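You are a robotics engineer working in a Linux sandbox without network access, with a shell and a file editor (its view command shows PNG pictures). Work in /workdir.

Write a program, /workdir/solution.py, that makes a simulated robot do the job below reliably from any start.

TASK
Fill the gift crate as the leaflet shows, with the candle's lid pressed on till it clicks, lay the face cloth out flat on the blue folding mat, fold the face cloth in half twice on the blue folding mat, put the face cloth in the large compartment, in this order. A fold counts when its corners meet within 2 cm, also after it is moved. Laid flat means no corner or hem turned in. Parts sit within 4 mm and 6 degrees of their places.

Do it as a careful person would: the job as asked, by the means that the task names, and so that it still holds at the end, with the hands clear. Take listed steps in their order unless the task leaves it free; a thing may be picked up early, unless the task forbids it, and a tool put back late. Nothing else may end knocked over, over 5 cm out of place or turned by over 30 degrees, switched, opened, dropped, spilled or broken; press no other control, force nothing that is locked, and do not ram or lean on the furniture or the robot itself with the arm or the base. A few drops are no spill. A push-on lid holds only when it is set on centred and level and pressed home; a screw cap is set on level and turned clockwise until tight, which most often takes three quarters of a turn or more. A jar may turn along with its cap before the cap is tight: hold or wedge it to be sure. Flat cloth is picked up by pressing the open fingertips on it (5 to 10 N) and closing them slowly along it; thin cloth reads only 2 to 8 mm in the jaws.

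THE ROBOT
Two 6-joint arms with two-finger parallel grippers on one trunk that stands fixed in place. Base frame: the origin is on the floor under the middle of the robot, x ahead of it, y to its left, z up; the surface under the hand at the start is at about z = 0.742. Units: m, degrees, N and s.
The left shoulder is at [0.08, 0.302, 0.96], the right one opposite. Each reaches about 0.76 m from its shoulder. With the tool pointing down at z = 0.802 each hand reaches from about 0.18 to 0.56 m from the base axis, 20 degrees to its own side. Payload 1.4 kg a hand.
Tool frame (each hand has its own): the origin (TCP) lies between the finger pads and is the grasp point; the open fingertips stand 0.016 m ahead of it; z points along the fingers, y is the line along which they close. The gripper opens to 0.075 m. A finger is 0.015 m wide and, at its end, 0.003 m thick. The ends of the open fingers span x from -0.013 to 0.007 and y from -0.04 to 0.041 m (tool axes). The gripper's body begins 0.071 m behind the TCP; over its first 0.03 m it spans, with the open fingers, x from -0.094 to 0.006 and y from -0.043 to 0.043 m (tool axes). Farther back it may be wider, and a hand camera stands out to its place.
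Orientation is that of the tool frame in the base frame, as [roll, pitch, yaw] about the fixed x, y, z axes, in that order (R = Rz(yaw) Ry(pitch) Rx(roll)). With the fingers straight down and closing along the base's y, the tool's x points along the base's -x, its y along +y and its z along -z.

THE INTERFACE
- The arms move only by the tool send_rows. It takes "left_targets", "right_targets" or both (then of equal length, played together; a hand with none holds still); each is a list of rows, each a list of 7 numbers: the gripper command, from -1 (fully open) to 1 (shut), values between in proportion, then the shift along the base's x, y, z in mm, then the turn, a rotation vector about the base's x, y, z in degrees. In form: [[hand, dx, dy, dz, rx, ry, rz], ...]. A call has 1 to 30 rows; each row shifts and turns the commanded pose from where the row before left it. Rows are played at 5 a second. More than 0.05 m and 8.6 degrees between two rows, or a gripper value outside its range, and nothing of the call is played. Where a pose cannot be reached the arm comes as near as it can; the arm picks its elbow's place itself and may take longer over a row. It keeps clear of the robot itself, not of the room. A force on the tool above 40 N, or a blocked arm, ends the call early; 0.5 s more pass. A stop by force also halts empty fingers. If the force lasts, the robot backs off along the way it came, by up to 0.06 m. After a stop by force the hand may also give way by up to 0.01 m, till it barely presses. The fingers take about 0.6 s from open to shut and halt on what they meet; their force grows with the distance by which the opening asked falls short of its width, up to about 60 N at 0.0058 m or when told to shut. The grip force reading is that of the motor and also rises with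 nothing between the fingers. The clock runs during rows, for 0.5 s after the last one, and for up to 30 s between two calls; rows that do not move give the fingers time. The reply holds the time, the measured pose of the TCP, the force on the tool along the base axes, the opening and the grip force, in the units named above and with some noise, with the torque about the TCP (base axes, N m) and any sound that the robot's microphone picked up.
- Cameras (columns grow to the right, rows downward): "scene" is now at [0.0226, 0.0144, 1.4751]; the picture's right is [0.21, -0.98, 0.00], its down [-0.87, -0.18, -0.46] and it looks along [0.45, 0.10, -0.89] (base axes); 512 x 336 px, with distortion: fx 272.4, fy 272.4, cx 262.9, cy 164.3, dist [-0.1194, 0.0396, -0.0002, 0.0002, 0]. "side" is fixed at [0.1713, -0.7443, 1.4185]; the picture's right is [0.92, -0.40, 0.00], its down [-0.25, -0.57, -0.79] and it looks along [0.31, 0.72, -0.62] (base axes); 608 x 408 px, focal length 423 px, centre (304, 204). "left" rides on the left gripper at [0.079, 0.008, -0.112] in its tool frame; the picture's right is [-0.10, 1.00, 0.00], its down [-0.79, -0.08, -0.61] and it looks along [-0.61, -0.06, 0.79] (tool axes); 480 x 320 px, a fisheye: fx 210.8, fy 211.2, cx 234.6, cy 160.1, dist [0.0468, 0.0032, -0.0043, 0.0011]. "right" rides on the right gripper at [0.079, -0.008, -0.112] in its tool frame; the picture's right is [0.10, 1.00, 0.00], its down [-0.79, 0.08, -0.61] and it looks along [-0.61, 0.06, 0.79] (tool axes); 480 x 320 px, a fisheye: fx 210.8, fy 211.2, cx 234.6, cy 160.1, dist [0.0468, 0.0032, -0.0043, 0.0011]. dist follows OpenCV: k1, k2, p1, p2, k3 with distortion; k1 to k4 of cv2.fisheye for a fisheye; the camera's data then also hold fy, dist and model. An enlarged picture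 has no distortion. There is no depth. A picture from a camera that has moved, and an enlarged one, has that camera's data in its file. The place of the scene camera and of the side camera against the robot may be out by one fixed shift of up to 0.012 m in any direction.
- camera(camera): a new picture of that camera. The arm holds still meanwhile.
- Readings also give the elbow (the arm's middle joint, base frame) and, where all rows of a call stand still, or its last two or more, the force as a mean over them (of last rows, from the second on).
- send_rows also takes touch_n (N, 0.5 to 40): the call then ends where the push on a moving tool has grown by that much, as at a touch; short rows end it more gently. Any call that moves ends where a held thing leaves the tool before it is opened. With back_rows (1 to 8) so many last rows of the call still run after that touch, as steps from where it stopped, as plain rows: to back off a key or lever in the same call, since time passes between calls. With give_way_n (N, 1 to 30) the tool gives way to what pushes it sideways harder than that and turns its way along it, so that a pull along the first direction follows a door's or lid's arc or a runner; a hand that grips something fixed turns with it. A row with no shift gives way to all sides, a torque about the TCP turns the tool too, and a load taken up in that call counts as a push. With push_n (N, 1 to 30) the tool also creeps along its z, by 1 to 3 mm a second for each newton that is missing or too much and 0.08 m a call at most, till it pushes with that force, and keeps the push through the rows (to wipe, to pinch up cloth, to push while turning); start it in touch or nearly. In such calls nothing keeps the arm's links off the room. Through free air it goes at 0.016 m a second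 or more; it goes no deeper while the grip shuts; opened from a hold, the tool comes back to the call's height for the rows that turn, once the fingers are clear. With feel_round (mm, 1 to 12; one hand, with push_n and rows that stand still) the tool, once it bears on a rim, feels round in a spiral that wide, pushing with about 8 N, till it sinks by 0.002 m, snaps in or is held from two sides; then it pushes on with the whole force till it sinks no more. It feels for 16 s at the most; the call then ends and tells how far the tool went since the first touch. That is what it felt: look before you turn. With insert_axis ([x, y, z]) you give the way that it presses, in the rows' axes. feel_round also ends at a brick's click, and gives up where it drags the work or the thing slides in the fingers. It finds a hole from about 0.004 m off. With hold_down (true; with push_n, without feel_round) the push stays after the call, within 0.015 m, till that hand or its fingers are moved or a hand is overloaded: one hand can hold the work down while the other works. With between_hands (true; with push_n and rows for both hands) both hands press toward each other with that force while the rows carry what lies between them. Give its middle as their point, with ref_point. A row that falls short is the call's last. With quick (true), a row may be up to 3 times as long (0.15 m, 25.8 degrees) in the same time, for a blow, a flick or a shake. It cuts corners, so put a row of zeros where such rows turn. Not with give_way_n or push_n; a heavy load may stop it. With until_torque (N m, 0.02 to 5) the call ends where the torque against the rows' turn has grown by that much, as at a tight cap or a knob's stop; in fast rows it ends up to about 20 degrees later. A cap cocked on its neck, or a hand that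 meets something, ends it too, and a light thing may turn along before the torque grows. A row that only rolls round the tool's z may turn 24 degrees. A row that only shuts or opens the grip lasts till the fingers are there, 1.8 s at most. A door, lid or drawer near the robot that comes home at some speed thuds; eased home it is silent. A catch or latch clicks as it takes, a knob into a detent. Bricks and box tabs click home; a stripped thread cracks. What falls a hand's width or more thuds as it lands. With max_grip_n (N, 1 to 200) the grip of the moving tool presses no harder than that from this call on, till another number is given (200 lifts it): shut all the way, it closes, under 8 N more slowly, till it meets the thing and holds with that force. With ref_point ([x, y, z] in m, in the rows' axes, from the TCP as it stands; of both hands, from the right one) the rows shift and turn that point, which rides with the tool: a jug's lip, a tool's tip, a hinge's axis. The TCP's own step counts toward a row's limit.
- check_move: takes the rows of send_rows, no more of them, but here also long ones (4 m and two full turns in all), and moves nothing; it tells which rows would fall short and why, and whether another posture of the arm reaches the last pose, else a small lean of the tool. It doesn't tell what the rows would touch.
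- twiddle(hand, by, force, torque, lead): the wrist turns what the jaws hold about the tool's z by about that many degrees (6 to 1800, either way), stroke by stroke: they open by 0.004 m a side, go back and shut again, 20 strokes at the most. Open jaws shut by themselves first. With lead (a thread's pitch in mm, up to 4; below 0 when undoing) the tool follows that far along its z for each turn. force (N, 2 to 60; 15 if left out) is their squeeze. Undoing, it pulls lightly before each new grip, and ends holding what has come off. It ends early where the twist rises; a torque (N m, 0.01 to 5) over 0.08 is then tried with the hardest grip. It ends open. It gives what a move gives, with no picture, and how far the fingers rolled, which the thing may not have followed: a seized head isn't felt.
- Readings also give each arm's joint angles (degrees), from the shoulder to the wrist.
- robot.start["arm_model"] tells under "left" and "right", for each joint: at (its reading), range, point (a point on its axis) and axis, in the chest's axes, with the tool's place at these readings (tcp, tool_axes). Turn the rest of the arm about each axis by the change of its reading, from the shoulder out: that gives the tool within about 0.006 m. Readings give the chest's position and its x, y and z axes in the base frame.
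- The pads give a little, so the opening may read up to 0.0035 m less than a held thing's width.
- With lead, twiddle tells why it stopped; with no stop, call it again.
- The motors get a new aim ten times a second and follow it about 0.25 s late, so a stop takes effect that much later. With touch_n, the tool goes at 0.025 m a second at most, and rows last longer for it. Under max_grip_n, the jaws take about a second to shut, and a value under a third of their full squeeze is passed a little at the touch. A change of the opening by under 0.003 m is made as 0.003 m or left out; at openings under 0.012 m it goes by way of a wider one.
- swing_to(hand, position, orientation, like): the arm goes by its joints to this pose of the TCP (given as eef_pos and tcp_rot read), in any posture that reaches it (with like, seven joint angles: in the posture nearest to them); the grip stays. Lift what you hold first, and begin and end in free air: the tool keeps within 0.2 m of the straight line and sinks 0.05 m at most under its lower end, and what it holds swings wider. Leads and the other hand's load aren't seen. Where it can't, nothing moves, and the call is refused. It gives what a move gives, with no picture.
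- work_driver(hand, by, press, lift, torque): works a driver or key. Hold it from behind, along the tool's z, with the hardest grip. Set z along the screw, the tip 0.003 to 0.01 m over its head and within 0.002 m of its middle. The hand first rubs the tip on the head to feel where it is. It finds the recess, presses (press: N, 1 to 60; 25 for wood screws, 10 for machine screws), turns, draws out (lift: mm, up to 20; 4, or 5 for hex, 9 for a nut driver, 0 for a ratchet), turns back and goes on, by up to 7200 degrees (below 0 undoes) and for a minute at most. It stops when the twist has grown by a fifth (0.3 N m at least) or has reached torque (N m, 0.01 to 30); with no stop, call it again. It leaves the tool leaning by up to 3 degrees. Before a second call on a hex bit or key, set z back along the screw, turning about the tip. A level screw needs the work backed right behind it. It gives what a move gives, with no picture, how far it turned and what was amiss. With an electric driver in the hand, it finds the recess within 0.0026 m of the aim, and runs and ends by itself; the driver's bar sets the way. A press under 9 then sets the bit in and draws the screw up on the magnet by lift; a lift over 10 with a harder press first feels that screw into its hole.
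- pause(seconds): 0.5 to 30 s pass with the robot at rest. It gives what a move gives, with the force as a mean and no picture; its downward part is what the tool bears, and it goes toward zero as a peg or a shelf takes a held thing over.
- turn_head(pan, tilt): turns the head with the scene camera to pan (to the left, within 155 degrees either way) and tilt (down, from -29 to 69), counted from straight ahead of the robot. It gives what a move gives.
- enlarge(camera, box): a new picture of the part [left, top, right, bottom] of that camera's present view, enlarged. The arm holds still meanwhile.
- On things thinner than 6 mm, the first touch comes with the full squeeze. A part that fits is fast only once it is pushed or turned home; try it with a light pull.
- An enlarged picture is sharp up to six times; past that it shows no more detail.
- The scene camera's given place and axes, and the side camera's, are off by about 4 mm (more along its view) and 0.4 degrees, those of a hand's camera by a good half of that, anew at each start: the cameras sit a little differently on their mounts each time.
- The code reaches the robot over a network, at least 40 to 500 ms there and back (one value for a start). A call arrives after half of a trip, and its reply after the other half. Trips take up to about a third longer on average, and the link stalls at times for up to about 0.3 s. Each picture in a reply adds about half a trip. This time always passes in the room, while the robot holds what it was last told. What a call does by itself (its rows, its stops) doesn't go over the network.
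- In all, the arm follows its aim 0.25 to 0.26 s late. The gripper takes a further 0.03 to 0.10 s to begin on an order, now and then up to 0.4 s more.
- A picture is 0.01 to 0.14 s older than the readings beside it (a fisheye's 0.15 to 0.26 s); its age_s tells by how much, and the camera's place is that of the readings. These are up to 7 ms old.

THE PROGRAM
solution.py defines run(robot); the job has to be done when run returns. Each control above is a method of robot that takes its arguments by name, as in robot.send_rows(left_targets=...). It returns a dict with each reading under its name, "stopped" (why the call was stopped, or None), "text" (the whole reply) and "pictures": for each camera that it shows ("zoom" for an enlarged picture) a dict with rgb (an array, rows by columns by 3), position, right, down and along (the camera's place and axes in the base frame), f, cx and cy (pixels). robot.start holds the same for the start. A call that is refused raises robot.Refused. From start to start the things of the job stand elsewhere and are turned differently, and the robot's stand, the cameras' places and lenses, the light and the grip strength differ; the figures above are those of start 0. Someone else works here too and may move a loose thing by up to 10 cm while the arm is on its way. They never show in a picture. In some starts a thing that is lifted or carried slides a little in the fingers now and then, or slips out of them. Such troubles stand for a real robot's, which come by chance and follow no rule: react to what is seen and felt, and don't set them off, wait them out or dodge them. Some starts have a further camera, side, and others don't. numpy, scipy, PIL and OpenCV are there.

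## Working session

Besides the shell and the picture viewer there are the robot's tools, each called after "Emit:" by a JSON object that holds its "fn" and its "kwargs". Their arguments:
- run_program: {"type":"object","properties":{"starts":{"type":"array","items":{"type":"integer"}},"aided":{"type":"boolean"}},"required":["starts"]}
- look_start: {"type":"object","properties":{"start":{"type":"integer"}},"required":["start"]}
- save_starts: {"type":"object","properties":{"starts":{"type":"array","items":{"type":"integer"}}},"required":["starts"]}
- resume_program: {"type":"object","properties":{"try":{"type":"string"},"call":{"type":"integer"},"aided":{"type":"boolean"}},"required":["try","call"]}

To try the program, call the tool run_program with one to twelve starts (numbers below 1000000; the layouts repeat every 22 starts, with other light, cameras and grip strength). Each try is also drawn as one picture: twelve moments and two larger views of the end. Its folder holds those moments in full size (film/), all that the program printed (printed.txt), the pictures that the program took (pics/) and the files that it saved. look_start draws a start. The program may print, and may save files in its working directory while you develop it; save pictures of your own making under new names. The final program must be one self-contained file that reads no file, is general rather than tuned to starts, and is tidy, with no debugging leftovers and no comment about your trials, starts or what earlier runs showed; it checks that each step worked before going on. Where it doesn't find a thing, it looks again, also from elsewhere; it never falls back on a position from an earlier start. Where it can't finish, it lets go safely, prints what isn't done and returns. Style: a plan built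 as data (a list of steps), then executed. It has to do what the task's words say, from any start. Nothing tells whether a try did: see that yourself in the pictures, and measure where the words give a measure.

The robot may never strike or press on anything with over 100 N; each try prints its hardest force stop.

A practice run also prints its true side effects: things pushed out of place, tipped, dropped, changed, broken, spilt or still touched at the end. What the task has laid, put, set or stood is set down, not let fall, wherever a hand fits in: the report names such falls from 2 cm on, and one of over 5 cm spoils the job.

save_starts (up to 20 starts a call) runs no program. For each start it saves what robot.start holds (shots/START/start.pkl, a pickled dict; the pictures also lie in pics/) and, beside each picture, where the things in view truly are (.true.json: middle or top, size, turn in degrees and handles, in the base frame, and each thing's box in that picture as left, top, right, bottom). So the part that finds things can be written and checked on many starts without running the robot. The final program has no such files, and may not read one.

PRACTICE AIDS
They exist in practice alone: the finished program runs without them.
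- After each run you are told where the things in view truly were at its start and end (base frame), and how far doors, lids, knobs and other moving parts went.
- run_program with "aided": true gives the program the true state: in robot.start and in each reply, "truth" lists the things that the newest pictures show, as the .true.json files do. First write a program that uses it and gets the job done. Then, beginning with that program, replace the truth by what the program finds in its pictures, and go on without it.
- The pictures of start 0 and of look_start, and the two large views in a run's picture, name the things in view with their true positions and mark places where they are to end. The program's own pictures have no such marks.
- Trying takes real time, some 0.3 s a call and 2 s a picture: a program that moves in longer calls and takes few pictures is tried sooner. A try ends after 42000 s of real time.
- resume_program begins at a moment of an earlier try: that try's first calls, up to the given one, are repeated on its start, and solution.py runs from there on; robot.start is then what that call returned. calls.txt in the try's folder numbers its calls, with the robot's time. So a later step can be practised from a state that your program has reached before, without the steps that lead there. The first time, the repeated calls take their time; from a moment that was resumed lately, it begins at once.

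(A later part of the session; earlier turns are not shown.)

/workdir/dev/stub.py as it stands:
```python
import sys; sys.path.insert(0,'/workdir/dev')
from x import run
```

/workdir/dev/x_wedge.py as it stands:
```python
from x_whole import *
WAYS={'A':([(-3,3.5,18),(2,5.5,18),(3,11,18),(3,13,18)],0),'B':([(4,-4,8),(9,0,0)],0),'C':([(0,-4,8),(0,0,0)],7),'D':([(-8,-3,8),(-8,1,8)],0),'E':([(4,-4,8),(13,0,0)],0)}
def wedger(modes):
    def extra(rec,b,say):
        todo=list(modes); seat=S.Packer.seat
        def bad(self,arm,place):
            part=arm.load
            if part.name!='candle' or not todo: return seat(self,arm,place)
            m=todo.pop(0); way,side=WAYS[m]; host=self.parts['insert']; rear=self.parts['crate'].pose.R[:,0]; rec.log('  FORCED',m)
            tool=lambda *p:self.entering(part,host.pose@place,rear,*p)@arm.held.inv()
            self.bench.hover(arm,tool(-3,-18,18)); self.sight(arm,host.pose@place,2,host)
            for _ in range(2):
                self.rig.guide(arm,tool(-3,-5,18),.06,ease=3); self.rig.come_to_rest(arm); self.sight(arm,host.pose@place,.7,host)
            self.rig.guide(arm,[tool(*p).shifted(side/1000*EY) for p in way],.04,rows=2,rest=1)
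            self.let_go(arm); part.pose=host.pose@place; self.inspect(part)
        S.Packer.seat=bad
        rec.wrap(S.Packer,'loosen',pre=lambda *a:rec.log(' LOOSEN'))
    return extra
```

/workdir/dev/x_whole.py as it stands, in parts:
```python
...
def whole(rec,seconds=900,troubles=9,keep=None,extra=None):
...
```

```bash
cd /workdir; diff -r src_052 src; ls runs | tail -14
```

```text
diff -r src_052/f_bench.py src/f_bench.py
113,114c113,114
<         slants = [displaced(part, poses[0], np.r_[0.004 * (UP + way), np.radians(10) * np.cross(UP, way)])
<                   for way in map(direction, range(0, 360, 60))]
---
>         slants = [displaced(part, poses[0], np.r_[0.004 * (UP + way), np.radians(slant) * np.cross(UP, way)])
>                   for slant, step in ((10, 60), (24, 45), (38, 30), (52, 30)) for way in map(direction, range(0, 360, step))]
diff -r src_052/g_crate.py src/g_crate.py
116,118c116,120
<         entered = part.round and norm(off.p[:2]) < 0.005 and off.p[2] < 0.7 * fit.depth
<         # the candle and its lid sit so tight that pulling them out again would take the insert along
<         if entered and (self.presses < 2 or part.name == "candle") or self.rig.snapped and norm(off.p) < 0.015:
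---
>         centred = part.round and norm(off.p[:2]) < 0.005
>         entered = centred and off.p[2] < 0.7 * fit.depth
>         # once upright, the candle sits so tight that pulling it out again would take the insert along
>         tight = centred and part.name == "candle" and off.lean < 8 and off.p[2] < fit.depth - 0.001
>         if tight or entered and off.lean < 17.5 and self.presses < 2 or self.rig.snapped and norm(off.p) < 0.015:
135a138,139
>         if entered:
>             self.loosen(carry.arm)
250a255,261
>     def loosen(self, arm):
>         """Turns a load that is wedged in its seat upright about its high edge, which frees it."""
>         pose = arm.aim @ arm.held
>         turn = np.cross(pose.R[:, 2], UP)
>         upright = Pose(pose.p + arm.load.half[0] * norm(turn) * UP, rotation(turn) @ pose.R)
>         self.rig.guide(arm, upright @ arm.held.inv(), 0.03, ease=2)
> 
385,386c396,397
<         arm = self.bench.arms["right"]
<         top = part.pose(2 * part.middle) - 0.07 * at_height(part.pose.R[:, 2], 0)
---
>         arm, rim = self.bench.arms["right"], 0.7 * part.drawn[-1].half[0]
>         top = part.pose(2 * part.middle + np.clip(0.07 * at_height(part.pose.R[2], 0), -rim, rim))
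diff -r src_052/j_main.py src/j_main.py
6c6
< SETBACKS = 6
---
> SETBACKS = 10
053_start767
053_start789
054_start770
054_start771
054_start773
054_start776
054_start779
054_start780
054_start783
054_start786
054_start791
054_start805
054_start827
054_start849
```

```bash
cd /workdir; cat > dev/x.py <<'EOF'
from x_wedge import *
WAYS['F']=([(-3,3.5,15),(2,5.5,15),(3,10,15),(3,12,15)],0)
MODES={871:'F',893:'BF',915:'EA',937:'CA',858:'BF',859:'AF',861:'CA',864:'DF',879:'EA',874:'AB',867:'FB',868:'FC'}
@trial
def run(rec):
    whole(rec,700,10,(0,1,2,3,4,8),wedger(MODES.get(START,'A')))
EOF
cp dev/stub.py solution.py
```

```text
(no output)
```

Emit:
{"fn": "run_program", "kwargs": {"starts": [871,893,915,937,858,859,861,864,879,874,867,868], "aided": true}}

```text
start 871: the program ran to its end; ended at 371 s after 204 calls; force stops 0; side effects: none; picture: runs/055_start871/film.png
truly, at the start (base frame, m): crate divider middle [0.524, -0.565, 0.771], turned -5.0 degrees; cork insert middle [0.786, -0.465, 0.753], turned -167.0 degrees; shower gel bottle middle [0.522, 0.387, 0.781], turned -131.0 degrees; lotion bottle middle [0.713, 0.278, 0.781], turned 52.0 degrees; lip balm stick middle [0.703, 0.21, 0.774], turned 68.0 degrees; bath salts jar middle [0.656, 0.131, 0.771], turned -142.0 degrees; travel candle middle [0.592, 0.277, 0.762], turned -68.0 degrees; candle lid middle [0.719, -0.077, 0.746], turned -7.0 degrees; face cloth middle [0.48, 0.156, 0.761], its own corners [[0.507, 0.229, 0.747], [0.427, 0.169, 0.743], [0.452, 0.016, 0.745], [0.577, 0.206, 0.747]], 34% lying open; blue folding mat top [0.53, -0.085, 0.742], turned -90.0 degrees; large compartment top [0.495, -0.38, 0.745], turned -90.0 degrees; gift crate middle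 [0.53, -0.38, 0.763], turned -90.0 degrees
truly, at the end (base frame, m): crate divider middle [0.539, -0.391, 0.772], turned 85.0 degrees; cork insert middle [0.579, -0.396, 0.759], turned -95.0 degrees; shower gel bottle middle [0.522, 0.387, 0.781], turned -131.0 degrees; lotion bottle middle [0.713, 0.278, 0.781], turned 52.0 degrees; lip balm stick middle [0.703, 0.21, 0.774], turned 68.0 degrees; bath salts jar middle [0.656, 0.131, 0.771], turned -142.0 degrees; travel candle middle [0.574, -0.465, 0.78], turned -168.0 degrees; candle lid middle [0.719, -0.077, 0.746], turned -7.0 degrees; face cloth middle [0.48, 0.156, 0.761], its own corners [[0.507, 0.229, 0.747], [0.427, 0.169, 0.743], [0.453, 0.016, 0.745], [0.577, 0.206, 0.747]], 34% lying open; blue folding mat top [0.53, -0.085, 0.742], turned -90.0 degrees; large compartment top [0.439, -0.383, 0.745], turned -95.0 degrees; gift crate middle [0.474, -0.386, 0.763], turned -95.0 degrees; divider holder middle [0.524, -0.566, 0.748], turned -5.0 degrees; yellow ribbon spool middle [0.436, 0.845, 0.77], turned -90.0 degrees; purple ribbon spool middle [0.488, 0.845, 0.77], turned -90.0 degrees

start 893: the program ran to its end; ended at 222 s after 146 calls; force stops 0; side effects: none; picture: runs/055_start893/film.png
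truly, at the start (base frame, m): crate divider middle [0.524, -0.565, 0.771], turned -5.0 degrees; cork insert middle [0.786, -0.465, 0.753], turned -167.0 degrees; shower gel bottle middle [0.522, 0.387, 0.781], turned -131.0 degrees; lotion bottle middle [0.713, 0.278, 0.781], turned 52.0 degrees; lip balm stick middle [0.703, 0.21, 0.774], turned 68.0 degrees; bath salts jar middle [0.656, 0.131, 0.771], turned -142.0 degrees; travel candle middle [0.592, 0.277, 0.762], turned -68.0 degrees; candle lid middle [0.719, -0.077, 0.746], turned -7.0 degrees; face cloth middle [0.48, 0.156, 0.761], its own corners [[0.507, 0.229, 0.747], [0.427, 0.169, 0.743], [0.452, 0.016, 0.745], [0.577, 0.206, 0.747]], 34% lying open; blue folding mat top [0.53, -0.085, 0.742], turned -90.0 degrees; large compartment top [0.495, -0.38, 0.745], turned -90.0 degrees; gift crate middle [0.53, -0.38, 0.763], turned -90.0 degrees
truly, at the end (base frame, m): crate divider middle [0.559, -0.387, 0.772], turned 90.0 degrees; cork insert middle [0.598, -0.387, 0.759], turned -90.0 degrees; shower gel bottle middle [0.522, 0.387, 0.781], turned -131.0 degrees; lotion bottle middle [0.713, 0.278, 0.781], turned 52.0 degrees; lip balm stick middle [0.703, 0.21, 0.774], turned 68.0 degrees; bath salts jar middle [0.656, 0.131, 0.771], turned -142.0 degrees; travel candle middle [0.598, -0.456, 0.78], turned -165.0 degrees; candle lid middle [0.719, -0.077, 0.746], turned -7.0 degrees; face cloth middle [0.48, 0.156, 0.761], its own corners [[0.507, 0.229, 0.747], [0.427, 0.169, 0.743], [0.455, 0.018, 0.745], [0.577, 0.206, 0.747]], 34% lying open; blue folding mat top [0.53, -0.085, 0.742], turned -90.0 degrees; large compartment top [0.458, -0.386, 0.745], turned -90.0 degrees; gift crate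 middle [0.493, -0.386, 0.763], turned -90.0 degrees; divider holder middle [0.524, -0.566, 0.748], turned -4.0 degrees; yellow ribbon spool middle [0.436, 0.845, 0.77], turned -90.0 degrees

start 915: the program ran to its end; ended at 255 s after 161 calls; force stops 0; side effects: none; picture: runs/055_start915/film.png
truly, at the start (base frame, m): crate divider middle [0.524, -0.565, 0.771], turned -5.0 degrees; cork insert middle [0.786, -0.465, 0.753], turned -167.0 degrees; shower gel bottle middle [0.522, 0.387, 0.781], turned -131.0 degrees; lotion bottle middle [0.713, 0.278, 0.781], turned 52.0 degrees; lip balm stick middle [0.703, 0.21, 0.774], turned 68.0 degrees; bath salts jar middle [0.656, 0.131, 0.771], turned -142.0 degrees; travel candle middle [0.592, 0.277, 0.762], turned -68.0 degrees; candle lid middle [0.719, -0.077, 0.746], turned -7.0 degrees; face cloth middle [0.48, 0.156, 0.761], its own corners [[0.507, 0.229, 0.747], [0.427, 0.169, 0.743], [0.452, 0.016, 0.745], [0.577, 0.206, 0.747]], 34% lying open; blue folding mat top [0.53, -0.085, 0.742], turned -90.0 degrees; large compartment top [0.495, -0.38, 0.745], turned -90.0 degrees
truly, at the end (base frame, m): crate divider middle [0.529, -0.404, 0.772], turned 82.0 degrees; cork insert middle [0.568, -0.409, 0.759], turned -98.0 degrees; shower gel bottle middle [0.522, 0.387, 0.781], turned -131.0 degrees; lotion bottle middle [0.713, 0.278, 0.781], turned 52.0 degrees; lip balm stick middle [0.703, 0.21, 0.774], turned 68.0 degrees; bath salts jar middle [0.656, 0.131, 0.771], turned -142.0 degrees; travel candle middle [0.559, -0.477, 0.78], turned -174.0 degrees; candle lid middle [0.719, -0.077, 0.746], turned -7.0 degrees; face cloth middle [0.48, 0.156, 0.761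], its own corners [[0.507, 0.229, 0.747], [0.427, 0.169, 0.743], [0.453, 0.017, 0.745], [0.577, 0.206, 0.747]], 34% lying open; blue folding mat top [0.53, -0.085, 0.742], turned -90.0 degrees; large compartment top [0.429, -0.389, 0.745], turned -98.0 degrees; gift crate middle [0.464, -0.394, 0.763], turned -98.0 degrees; divider holder middle [0.524, -0.567, 0.748], turned -4.0 degrees; yellow ribbon spool middle [0.436, 0.845, 0.77], turned -90.0 degrees

start 937: the program ran to its end; ended at 335 s after 264 calls; force stops 7, the hardest at 52 N; side effects: bath candle is still touched; picture: runs/055_start937/film.png
truly, at the start (base frame, m): crate divider middle [0.524, -0.565, 0.771], turned -5.0 degrees; cork insert middle [0.786, -0.465, 0.753], turned -167.0 degrees; shower gel bottle middle [0.522, 0.387, 0.781], turned -131.0 degrees; lotion bottle middle [0.713, 0.278, 0.781], turned 52.0 degrees; lip balm stick middle [0.703, 0.21, 0.774], turned 68.0 degrees; bath salts jar middle [0.656, 0.131, 0.771], turned -142.0 degrees; travel candle middle [0.592, 0.277, 0.762], turned -68.0 degrees; candle lid middle [0.719, -0.077, 0.746], turned -7.0 degrees; face cloth middle [0.48, 0.156, 0.761], its own corners [[0.507, 0.229, 0.747], [0.427, 0.169, 0.743], [0.452, 0.016, 0.745], [0.577, 0.206, 0.747]], 34% lying open; blue folding mat top [0.53, -0.085, 0.742], turned -90.0 degrees; large compartment top [0.495, -0.38, 0.745], turned -90.0 degrees; gift crate middle [0.53, -0.38, 0.763], turned -90.0 degrees
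truly, at the end (base frame, m): crate divider middle [0.545, -0.382, 0.772], turned 91.0 degrees; cork insert middle [0.362, -0.04, 0.766], turned -20.0 degrees; shower gel bottle middle [0.522, 0.387, 0.781], turned -131.0 degrees; lotion bottle middle [0.713, 0.278, 0.781], turned 52.0 degrees; lip balm stick middle [0.703, 0.21, 0.774], turned 68.0 degrees; bath salts jar middle [0.656, 0.131, 0.771], turned -142.0 degrees; travel candle middle [0.426, -0.068, 0.788], turned -88.0 degrees; candle lid middle [0.719, -0.077, 0.746], turned -7.0 degrees; face cloth middle [0.48, 0.156, 0.761], its own corners [[0.507, 0.229, 0.747], [0.427, 0.169, 0.743], [0.452, 0.017, 0.745], [0.577, 0.206, 0.747]], 34% lying open; blue folding mat top [0.53, -0.085, 0.742], turned -90.0 degrees; large compartment top [0.444, -0.383, 0.745], turned -89.0 degrees; gift crate middle [0.479, -0.383, 0.763], turned -89.0 degrees; leaflet middle [0.862, -0.043, 0.873], turned -87.0 degrees

start 858: the program ran to its end; ended at 665 s after 533 calls; force stops 1, the hardest at 45 N; side effects: none; picture: runs/055_start858/film.png
truly, at the start (base frame, m): crate divider middle [0.47, -0.42, 0.771], turned -6.0 degrees; cork insert middle [0.565, -0.241, 0.753], turned -93.0 degrees; shower gel bottle middle [0.505, 0.464, 0.781], turned 76.0 degrees; lotion bottle middle [0.594, 0.139, 0.781], turned 96.0 degrees; lip balm stick middle [0.532, 0.416, 0.774], turned -127.0 degrees; bath salts jar middle [0.447, 0.369, 0.771], turned -123.0 degrees; travel candle middle [0.525, 0.34, 0.762], turned -117.0 degrees; candle lid middle [0.573, 0.076, 0.746], turned -23.0 degrees; face cloth middle [0.268, 0.43, 0.761], its own corners [[0.309, 0.496, 0.746], [0.219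, 0.451, 0.743], [0.213, 0.299, 0.743], [0.375, 0.462, 0.745]], 34% lying open; blue folding mat top [0.38, 0.065, 0.742], turned -90.0 degrees; large compartment top [0.345, -0.23, 0.745], turned -90.0 degrees; gift crate middle [0.38, -0.23, 0.763], turned -90.0 degrees
truly, at the end (base frame, m): crate divider middle [0.445, -0.23, 0.772], turned 90.0 degrees; cork insert middle [0.328, 0.056, 0.755], turned -53.0 degrees; shower gel bottle middle [0.505, 0.464, 0.781], turned 76.0 degrees; lotion bottle middle [0.594, 0.139, 0.781], turned 96.0 degrees; lip balm stick middle [0.532, 0.416, 0.774], turned -127.0 degrees; bath salts jar middle [0.447, 0.369, 0.771], turned -123.0 degrees; travel candle middle [0.37, 0.004, 0.779], turned 155.0 degrees; candle lid middle [0.573, 0.076, 0.746], turned -23.0 degrees; face cloth middle [0.268, 0.43, 0.761], its own corners [[0.309, 0.496, 0.746], [0.219, 0.451, 0.743], [0.213, 0.299, 0.743], [0.375, 0.462, 0.745]], 34% lying open; blue folding mat top [0.38, 0.065, 0.742], turned -90.0 degrees; large compartment top [0.345, -0.231, 0.745], turned -90.0 degrees; leaflet middle [0.735, -0.051, 0.873], turned -94.0 degrees; gift crate middle [0.38, -0.231, 0.763], turned -90.0 degrees; divider holder middle [0.47, -0.42, 0.748], turned -5.0 degrees

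start 859: the program ran to its end; ended at 691 s after 569 calls; force stops 0; side effects: none; picture: runs/055_start859/film.png
truly, at the start (base frame, m): crate divider middle [0.518, -0.563, 0.771], turned -19.0 degrees; cork insert middle [0.735, -0.475, 0.753], turned -21.0 degrees; shower gel bottle middle [0.674, 0.194, 0.781], turned 164.0 degrees; lotion bottle middle [0.609, 0.199, 0.781], turned 159.0 degrees; lip balm stick middle [0.59, 0.278, 0.774], turned 96.0 degrees; bath salts jar middle [0.764, 0.165, 0.771], turned 20.0 degrees; travel candle middle [0.686, -0.052, 0.762], turned -70.0 degrees; candle lid middle [0.553, 0.367, 0.746], turned -74.0 degrees; face cloth middle [0.386, 0.28, 0.762], its own corners [[0.428, 0.344, 0.748], [0.336, 0.302, 0.743], [0.338, 0.146, 0.743], [0.487, 0.314, 0.745]], 33% lying open; blue folding mat top [0.48, -0.085, 0.742], turned -90.0 degrees; large compartment top [0.445, -0.38, 0.745], turned -90.0 degrees; gift crate middle [0.48, -0.38, 0.763], turned -90.0 degrees
truly, at the end (base frame, m): crate divider middle [0.546, -0.379, 0.772], turned -90.0 degrees; cork insert middle [0.315, 0.024, 0.755], turned -16.0 degrees; shower gel bottle middle [0.674, 0.194, 0.781], turned 164.0 degrees; lotion bottle middle [0.609, 0.199, 0.781], turned 159.0 degrees; lip balm stick middle [0.59, 0.278, 0.774], turned 96.0 degrees; bath salts jar middle [0.764, 0.165, 0.771], turned 20.0 degrees; travel candle middle [0.381, 0.006, 0.777], turned -47.0 degrees; candle lid middle [0.553, 0.367, 0.746], turned -74.0 degrees; face cloth middle [0.386, 0.28, 0.762], its own corners [[0.428, 0.344, 0.748], [0.336, 0.302, 0.743], [0.338, 0.146, 0.743], [0.487, 0.314, 0.745]], 33% lying open; blue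 folding mat top [0.48, -0.085, 0.742], turned -90.0 degrees; large compartment top [0.446, -0.38, 0.745], turned -90.0 degrees; gift crate middle [0.481, -0.38, 0.763], turned -90.0 degrees; yellow ribbon spool middle [0.386, 0.845, 0.77], turned -90.0 degrees; purple ribbon spool middle [0.438, 0.845, 0.77], turned -90.0 degrees

start 861: the program ran to its end; ended at 198 s after 132 calls; force stops 0; side effects: none; picture: runs/055_start861/film.png
truly, at the start (base frame, m): crate divider middle [0.36, -0.335, 0.771], turned 7.0 degrees; cork insert middle [0.632, -0.236, 0.753], turned -86.0 degrees; shower gel bottle middle [0.53, 0.546, 0.781], turned -115.0 degrees; lotion bottle middle [0.652, 0.186, 0.781], turned -167.0 degrees; lip balm stick middle [0.662, 0.047, 0.774], turned 157.0 degrees; bath salts jar middle [0.465, 0.551, 0.771], turned 179.0 degrees; travel candle middle [0.49, 0.371, 0.762], turned -37.0 degrees; candle lid middle [0.644, 0.48, 0.746], turned -135.0 degrees; face cloth middle [0.331, 0.354, 0.763], its own corners [[0.355, 0.427, 0.743], [0.283, 0.362, 0.743], [0.308, 0.214, 0.745], [0.428, 0.409, 0.745]], 33% lying open; blue folding mat top [0.43, 0.115, 0.742], turned -90.0 degrees; large compartment top [0.395, -0.18, 0.745], turned -90.0 degrees; divider holder middle [0.36, -0.335, 0.748], turned 7.0 degrees; gift crate middle [0.43, -0.18, 0.763], turned -90.0 degrees
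truly, at the end (base frame, m): crate divider middle [0.495, -0.181, 0.772], turned 90.0 degrees; cork insert middle [0.534, -0.181, 0.759], turned -90.0 degrees; shower gel bottle middle [0.53, 0.546, 0.781], turned -115.0 degrees; lotion bottle middle [0.652, 0.186, 0.781], turned -167.0 degrees; lip balm stick middle [0.662, 0.047, 0.774], turned 157.0 degrees; bath salts jar middle [0.465, 0.551, 0.771], turned 179.0 degrees; travel candle middle [0.535, -0.25, 0.78], turned 18.0 degrees; candle lid middle [0.644, 0.48, 0.746], turned -135.0 degrees; face cloth middle [0.331, 0.354, 0.763], its own corners [[0.355, 0.427, 0.743], [0.283, 0.362, 0.743], [0.308, 0.214, 0.745], [0.428, 0.409, 0.745]], 33% lying open; blue folding mat top [0.43, 0.115, 0.742], turned -90.0 degrees; large compartment top [0.395, -0.18, 0.745], turned -90.0 degrees; divider holder middle [0.36, -0.335, 0.748], turned 8.0 degrees; gift crate middle [0.43, -0.18, 0.763], turned -90.0 degrees

start 864: the program ran to its end; ended at 270 s after 164 calls; force stops 0; side effects: none; picture: runs/055_start864/film.png
truly, at the start (base frame, m): crate divider middle [0.491, -0.414, 0.771], turned -17.0 degrees; cork insert middle [0.766, -0.209, 0.753], turned -171.0 degrees; shower gel bottle middle [0.643, 0.303, 0.781], turned -177.0 degrees; lotion bottle middle [0.716, 0.438, 0.781], turned -16.0 degrees; lip balm stick middle [0.533, 0.373, 0.774], turned -174.0 degrees; bath salts jar middle [0.697, 0.184, 0.771], turned -45.0 degrees; travel candle middle [0.556, 0.29, 0.762], turned -104.0 degrees; candle lid middle [0.702, 0.284, 0.746], turned -54.0 degrees; face cloth middle [0.365, 0.35, 0.763], its own corners [[0.411, 0.401, 0.743], [0.32, 0.369, 0.743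], [0.309, 0.222, 0.743], [0.469, 0.378, 0.744]], 31% lying open; blue folding mat top [0.48, 0.065, 0.742], turned -90.0 degrees; large compartment top [0.445, -0.23, 0.745], turned -90.0 degrees; gift crate middle [0.48, -0.23, 0.763], turned -90.0 degrees
truly, at the end (base frame, m): crate divider middle [0.547, -0.231, 0.772], turned 90.0 degrees; cork insert middle [0.586, -0.231, 0.759], turned -90.0 degrees; shower gel bottle middle [0.643, 0.303, 0.781], turned -177.0 degrees; lotion bottle middle [0.716, 0.438, 0.781], turned -16.0 degrees; lip balm stick middle [0.533, 0.373, 0.774], turned -174.0 degrees; bath salts jar middle [0.697, 0.184, 0.771], turned -45.0 degrees; travel candle middle [0.587, -0.3, 0.78], turned 170.0 degrees; candle lid middle [0.702, 0.284, 0.746], turned -54.0 degrees; face cloth middle [0.365, 0.35, 0.763], its own corners [[0.411, 0.401, 0.743], [0.32, 0.369, 0.743], [0.309, 0.222, 0.743], [0.469, 0.378, 0.744]], 31% lying open; blue folding mat top [0.48, 0.065, 0.742], turned -90.0 degrees; large compartment top [0.446, -0.231, 0.745], turned -90.0 degrees; divider holder middle [0.491, -0.414, 0.748], turned -17.0 degrees; gift crate middle [0.481, -0.231, 0.763], turned -90.0 degrees

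start 879: the program ran to its end; ended at 229 s after 132 calls; force stops 0; side effects: none; picture: runs/055_start879/film.png
truly, at the start (base frame, m): crate divider middle [0.474, -0.491, 0.771], turned -22.0 degrees; cork insert middle [0.755, -0.397, 0.753], turned -78.0 degrees; shower gel bottle middle [0.549, 0.341, 0.781], turned 152.0 degrees; lotion bottle middle [0.511, 0.183, 0.781], turned 102.0 degrees; lip balm stick middle [0.535, 0.277, 0.774], turned 120.0 degrees; bath salts jar middle [0.662, -0.02, 0.772], turned 156.0 degrees; travel candle middle [0.612, 0.417, 0.762], turned -137.0 degrees; candle lid middle [0.625, 0.207, 0.746], turned -61.0 degrees; face cloth middle [0.368, 0.223, 0.762], its own corners [[0.378, 0.301, 0.748], [0.313, 0.224, 0.743], [0.368, 0.081, 0.745], [0.445, 0.296, 0.744]], 33% lying open; blue folding mat top [0.48, -0.035, 0.742], turned -90.0 degrees; large compartment top [0.445, -0.33, 0.745], turned -90.0 degrees; gift crate middle [0.48, -0.33, 0.763], turned -90.0 degrees
truly, at the end (base frame, m): crate divider middle [0.546, -0.329, 0.772], turned -90.0 degrees; cork insert middle [0.585, -0.33, 0.759], turned -90.0 degrees; shower gel bottle middle [0.549, 0.341, 0.781], turned 152.0 degrees; lotion bottle middle [0.511, 0.183, 0.781], turned 102.0 degrees; lip balm stick middle [0.535, 0.277, 0.774], turned 120.0 degrees; bath salts jar middle [0.662, -0.02, 0.772], turned 156.0 degrees; travel candle middle [0.586, -0.399, 0.78], turned 83.0 degrees; candle lid middle [0.625, 0.207, 0.746], turned -61.0 degrees; face cloth middle [0.368, 0.223, 0.762], its own corners [[0.378, 0.301, 0.748], [0.313, 0.224, 0.743], [0.371, 0.084, 0.745], [0.445, 0.296, 0.744]], 34% lying open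; blue folding mat top [0.48, -0.035, 0.742], turned -90.0 degrees; large compartment top [0.445, -0.329, 0.745], turned -90.0 degrees; divider holder middle [0.474, -0.491, 0.748], turned -22.0 degrees; gift crate middle [0.48, -0.329, 0.763], turned -90.0 degrees

start 874: the program ran to its end; ended at 164 s after 130 calls; force stops 0; side effects: none; picture: runs/055_start874/film.png
truly, at the start (base frame, m): crate divider middle [0.441, -0.536, 0.771], turned 16.0 degrees; cork insert middle [0.72, -0.48, 0.753], turned 91.0 degrees; shower gel bottle middle [0.628, 0.219, 0.781], turned 54.0 degrees; lotion bottle middle [0.685, 0.044, 0.781], turned 51.0 degrees; lip balm stick middle [0.568, 0.139, 0.774], turned 83.0 degrees; bath salts jar middle [0.55, 0.219, 0.771], turned 166.0 degrees; travel candle middle [0.668, 0.104, 0.762], turned -144.0 degrees; candle lid middle [0.722, 0.223, 0.746], turned 1.0 degrees; face cloth middle [0.352, 0.164, 0.761], its own corners [[0.389, 0.231, 0.747], [0.3, 0.182, 0.743], [0.311, 0.024, 0.744], [0.451, 0.208, 0.744]], 33% lying open; blue folding mat top [0.48, -0.085, 0.742], turned -90.0 degrees; large compartment top [0.445, -0.38, 0.745], turned -90.0 degrees; gift crate middle [0.48, -0.38, 0.763], turned -90.0 degrees
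truly, at the end (base frame, m):

start 867: the program ran to its end; ended at 178 s after 113 calls; force stops 0; side effects: none; picture: runs/055_start867/film.png
truly, at the start (base frame, m): crate divider middle [0.441, -0.428, 0.771], turned 5.0 degrees; cork insert middle [0.747, -0.381, 0.753], turned -156.0 degrees; shower gel bottle middle [0.566, 0.204, 0.781], turned -168.0 degrees; lotion bottle middle [0.656, 0.24, 0.781], turned 2.0 degrees; lip balm stick middle [0.513, 0.265, 0.774], turned 69.0 degrees; bath salts jar middle [0.589, 0.319, 0.771], turned -40.0 degrees; travel candle middle [0.424, 0.47, 0.762], turned 136.0 degrees; candle lid middle [0.688, 0.123, 0.746], turned -75.0 degrees; face cloth middle [0.386, 0.272, 0.761], its own corners [[0.414, 0.344, 0.748], [0.332, 0.286, 0.743], [0.359, 0.132, 0.745], [0.481, 0.324, 0.745]], 34% lying open; blue folding mat top [0.48, 0.015, 0.742], turned -90.0 degrees; large compartment top [0.445, -0.28, 0.745], turned -90.0 degrees; gift crate middle [0.48, -0.28, 0.763], turned -90.0 degrees; divider holder middle [0.441, -0.428, 0.748], turned 5.0 degrees
truly, at the end (base frame, m): crate divider middle [0.545, -0.281, 0.772], turned 90.0 degrees; cork insert middle [0.585, -0.282, 0.759], turned -90.0 degrees; shower gel bottle middle [0.566, 0.204, 0.781], turned -168.0 degrees; lotion bottle middle [0.656, 0.24, 0.781], turned 2.0 degrees; lip balm stick middle [0.513, 0.265, 0.774], turned 69.0 degrees; bath salts jar middle [0.589, 0.319, 0.771], turned -40.0 degrees; travel candle middle [0.585, -0.351, 0.78], turned 28.0 degrees; candle lid middle [0.688, 0.123, 0.746], turned -75.0 degrees; face cloth middle [0.386, 0.272, 0.761], its own corners [[0.414, 0.344,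 0.748], [0.332, 0.286, 0.743], [0.359, 0.132, 0.745], [0.481, 0.324, 0.745]], 34% lying open; blue folding mat top [0.48, 0.015, 0.742], turned -90.0 degrees; large compartment top [0.445, -0.281, 0.745], turned -90.0 degrees; divider holder middle [0.441, -0.427, 0.748], turned 5.0 degrees; gift crate middle [0.48, -0.281, 0.763], turned -90.0 degrees

start 868: the program ran to its end; ended at 194 s after 116 calls; force stops 0; side effects: none; picture: runs/055_start868/film.png
truly, at the start (base frame, m): crate divider middle [0.47, -0.513, 0.771], turned -11.0 degrees; cork insert middle [0.757, -0.342, 0.753], turned -124.0 degrees; shower gel bottle middle [0.688, 0.084, 0.781], turned -81.0 degrees; lotion bottle middle [0.603, 0.291, 0.781], turned 101.0 degrees; lip balm stick middle [0.694, -0.013, 0.774], turned 128.0 degrees; bath salts jar middle [0.577, 0.389, 0.771], turned 108.0 degrees; travel candle middle [0.544, 0.177, 0.762], turned -53.0 degrees; candle lid middle [0.662, 0.281, 0.746], turned 7.0 degrees; face cloth middle [0.364, 0.276, 0.763], its own corners [[0.399, 0.346, 0.743], [0.321, 0.289, 0.743], [0.329, 0.142, 0.743], [0.469, 0.309, 0.745]], 32% lying open; blue folding mat top [0.48, -0.035, 0.742], turned -90.0 degrees; large compartment top [0.445, -0.33, 0.745], turned -90.0 degrees; gift crate middle [0.48, -0.33, 0.763], turned -90.0 degrees
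truly, at the end (base frame, m): crate divider middle [0.546, -0.33, 0.772], turned -90.0 degrees; cork insert middle [0.585, -0.33, 0.759], turned -90.0 degrees; shower gel bottle middle [0.688, 0.084, 0.781], turned -81.0 degrees; lotion bottle middle [0.603, 0.291, 0.781], turned 101.0 degrees; lip balm stick middle [0.694, -0.013, 0.774], turned 128.0 degrees; bath salts jar middle [0.577, 0.389, 0.771], turned 108.0 degrees; travel candle middle [0.586, -0.399, 0.78], turned -130.0 degrees; candle lid middle [0.662, 0.281, 0.746], turned 7.0 degrees; face cloth middle [0.364, 0.276, 0.763], its own corners [[0.399, 0.346, 0.743], [0.321, 0.289, 0.743], [0.329, 0.142, 0.743], [0.469, 0.309, 0.745]], 32% lying open; blue folding mat top [0.48, -0.035, 0.742], turned -90.0 degrees; large compartment top [0.445, -0.33, 0.745], turned -90.0 degrees; divider holder middle [0.47, -0.515, 0.748], turned -10.0 degrees; gift crate middle [0.48, -0.33, 0.763], turned -90.0 degrees
```

```bash
cd /workdir; cp dev/fallback_052.py solution.py; python3 dev/wstory.py 055 1100
```

```text
055_start858 0 #89 FORCED B | 18/18(q0.83) | 18/19(q0.86) | #96 LET_GO | 18/16(q0.83) | #102 PICK candle right hd -1 tilt 48 -> hd 40 tilt 30 tip [ 1.7  0.  28. ] w 0.0 | 16/16(q0.85) | #106 LOOSEN | #107 FORCED F | 16/16(q0.56) | 13/12(q0.46) | #115 PRINT candle: the right hand was stopped: stopped in row 3 (right hand): th | #118 SET_DOWN | 1/3(q0.54) | #121 LET_GO | 0/0(q0.66) | 56/0(q0.45) | 87/0(q0.55) | #137 PICK candle right hd 40 tilt 29 -> hd -40 tilt 30 tip [ 1.7  0.  24. ] w 0. | 0/0(q0.62) | #141 SEAT | 16/16(q0.55) | #143 PRINT candle: the insert is no longer where it was | #145 SET_DOWN | 0/2(q0.54) | #148 LET_GO | 0/0(q0.65) | 50/0(q0.40) | 4/0(q0.78) | 87/0(q0.58) | #184 PICK candle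 right hd 50 tilt 38 -> hd -40 tilt 35 tip [ 2.7  0.  28. ] w 0. | 2/0(q0.24) | #187 PRINT candle: the candle is no longer where it was | 4/0(q0.73) | 56/0(q0.39) | 3/0(q0.71) | 93/0(q0.54) | #227 PICK candle right hd 30 tilt 34 -> hd -60 tilt 30 tip [ 1.7  0.  24. ] w 0. | 7/5(q0.27) | 4/5(q0.60) | #230 PRINT candle: the candle is no longer where it was | 4/5(q0.48) | 64/5(q0.48) | 86/5(q0.51) | 5/5(q0.6

055_start859 1 #90 FORCED A | 17/18(q0.89) | 18/19(q0.91) | #97 LET_GO | 20/20(q0.91) | #103 PICK candle right hd -10 tilt 19 -> hd -20 tilt 40 tip [ 3.6  0.  28. ] w 0 | 20/20(q0.88) | #107 LOOSEN | #108 FORCED F | 17/18(q0.87) | 18/19(q0.88) | #115 LET_GO | 17/17(q0.89) | #121 PICK candle right hd -10 tilt 22 -> hd -20 tilt 40 tip [ 3.6  0.  28. ] w 0 | 16/17(q0.90) | #125 LOOSEN | #126 SEAT | 17/18(q0.66) | #128 PRINT candle: the insert is no longer where it was | #130 SET_DOWN | 1/2(q0.63) | #133 LET_GO | 1/0(q0.35) | 51/0(q0.51) | 0/0(q0.70) | 89/0(q0.49) | #170 PICK candle right hd 40 tilt 41 -> hd -10 tilt 40 tip [ 3.6  0.  24. ] w 0. | 1/0(q0.24) | #173 PRINT candle: the candle is no longer where it was | 1/0(q0.66) | 51/0(q0.49) | 4/0(q0.68) | 89/0(q0.48) | #210 PICK candle right hd 80 tilt 40 -> hd -10 tilt 40 tip [ 3.6  0.  24. ] w 0. | 2/0(q0.20) | #213 PRINT candle: the candle is no longer where it was | 3/0(q0.70) | 55/0(q0.54) | 2/0(q0.65) | 87/0(q0.43) | #254 PICK candle right hd 110 tilt 38 -> hd -20 tilt 40 tip [ 3.6  0.  28. ] w 0 | 2/0(q0.32) | #257 PRINT candle: the candle is n

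055_start861 3 #83 FORCED C | 17/18(q0.86) | 18/19(q0.81) | #90 LET_GO | 30/30(q0.92) | #96 PICK candle right hd -81 tilt -0 -> hd 0 tilt 30 tip [ 1.7  0.  28. ] w 0.0 | 30/30(q0.87) | #100 FORCED A | 17/18(q0.84) | 18/19(q0.89) | #107 LET_GO | 21/20(q0.92) | #113 PICK candle right hd -9 tilt 14 -> hd 30 tilt 35 tip [ 2.7  0.  28. ] w 0.0 | 20/20(q0.85) | #117 LOOSEN | #118 SEAT | 17/18(q0.85) | 18/19(q0.85) | 0/1(q0.72) | 0/0(q0.62) | #126 LET_GO | 0/0(q0.94) | #132 HOME | #132 PRINT All steps are done.

055_start864 6 #114 FORCED D | 17/18(q0.87) | 18/19(q0.90) | #121 LET_GO | 30/30(q0.94) | #127 PICK candle right hd -8 tilt 20 -> hd 40 tilt 50 tip [ 5.5  0.  28. ] w 0.0 | 30/30(q0.80) | #132 SET_DOWN | 1/1(q0.81) | #135 LET_GO | #137 PICK candle right hd 40 tilt 40 -> hd 1 tilt 40 tip [ 3.6  0.  28. ] w 0.03 | 0/0(q0.82) | #141 FORCED F | 17/18(q0.87) | 18/19(q0.91) | #148 LET_GO | 17/16(q0.93) | #154 PRESS | 16/16(q0.81) | 0/0(q0.93) | #164 HOME | #164 PRINT All steps are done.

055_start867 9 #90 FORCED F | 16/18(q0.87) | 18/19(q0.88) | 18/19(q0.87) | #97 LET_GO | 17/16(q0.93) | #103 PRESS | 16/16(q0.85) | 0/0(q0.93) | #113 HOME | #113 PRINT All steps are done.

055_start868 10 #93 FORCED F | 17/18(q0.88) | 18/19(q0.86) | #100 LET_GO | 17/16(q0.89) | #106 PRESS | 16/16(q0.85) | 0/0(q0.93) | #116 HOME | #116 PRINT All steps are done.

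055_start871 13 #181 FORCED F | 17/18(q0.89) | 17/19(q0.90) | 18/19(q0.88) | #188 LET_GO | 17/17(q0.92) | #194 PRESS | 17/17(q0.85) | 1/0(q0.91) | #204 HOME | #204 PRINT All steps are done.

055_start874 16 

055_start879 21 #109 FORCED E | 17/18(q0.90) | 19/20(q0.90) | #116 LET_GO | 5/5(q0.92) | #122 PRESS | 4/5(q0.84) | 1/2(q0.92) | #132 HOME | #132 PRINT All steps are done.

055_start893 13 #123 FORCED B | 17/18(q0.86) | 18/19(q0.89) | #130 LET_GO | 3/3(q0.91) | #136 PRESS | 3/3(q0.87) | 1/0(q0.90) | #146 HOME | #146 PRINT All steps are done.

055_start915 13 #138 FORCED E | 17/18(q0.86) | 18/19(q0.88) | #145 LET_GO | 3/3(q0.92) | #151 PRESS | 3/3(q0.86) | 1/0(q0.94) | #161 HOME | #161 PRINT All steps are done.

055_start937 13 #117 FORCED C | #118 PRINT candle: a hand was stopped on its way: stopped in row 5 (right hand): | 49/0(q0.53) | 0/0(q0.82) | 90/0(q0.38) | #155 PICK candle right hd 30 tilt 45 -> hd -11 tilt 45 tip [ 4.6  0.  28. ] w 0. | 0/0(q0.81) | #159 FORCED A | 17/18(q0.85) | 18/19(q0.87) | 18/20(q0.84) | #166 LET_GO | 21/20(q0.90) | #172 PICK candle right hd -11 tilt 24 -> hd -11 tilt 45 tip [ 4.6  0.  28. ] w 0 | 20/20(q0.21) | #175 PRINT candle: the candle is no longer where it was | 20/20(q0.53) | #190 PICK candle right hd -11 tilt 24 -> hd -11 tilt 45 tip [ 4.6  0.  28. ] w 0 | 21/20(q0.23) | #193 PRINT candle: the candle is no longer where it was | 20/20(q0.55) | 88/20(q0.55) | #209 PICK candle right hd -11 tilt 24 -> hd -11 tilt 45 tip [ 4.6  0.  28. ] w 0 | 21/20(q0.23) | #212 PRINT candle: the candle is no longer where it was | 19/20(q0.85) | #220 PICK candle right hd -11 tilt 41 -> hd 70 tilt 60 tip [ 6.5  0.  38. ] w 0. | 20/20(q0.68) | #224 LOOSEN | #225 SET_DOWN | 13/1(q0.69) | #228 PRINT candle: the right hand was stopped: stopped in row 11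 (right hand): t | #231 SET_DOWN | 2/10(
```

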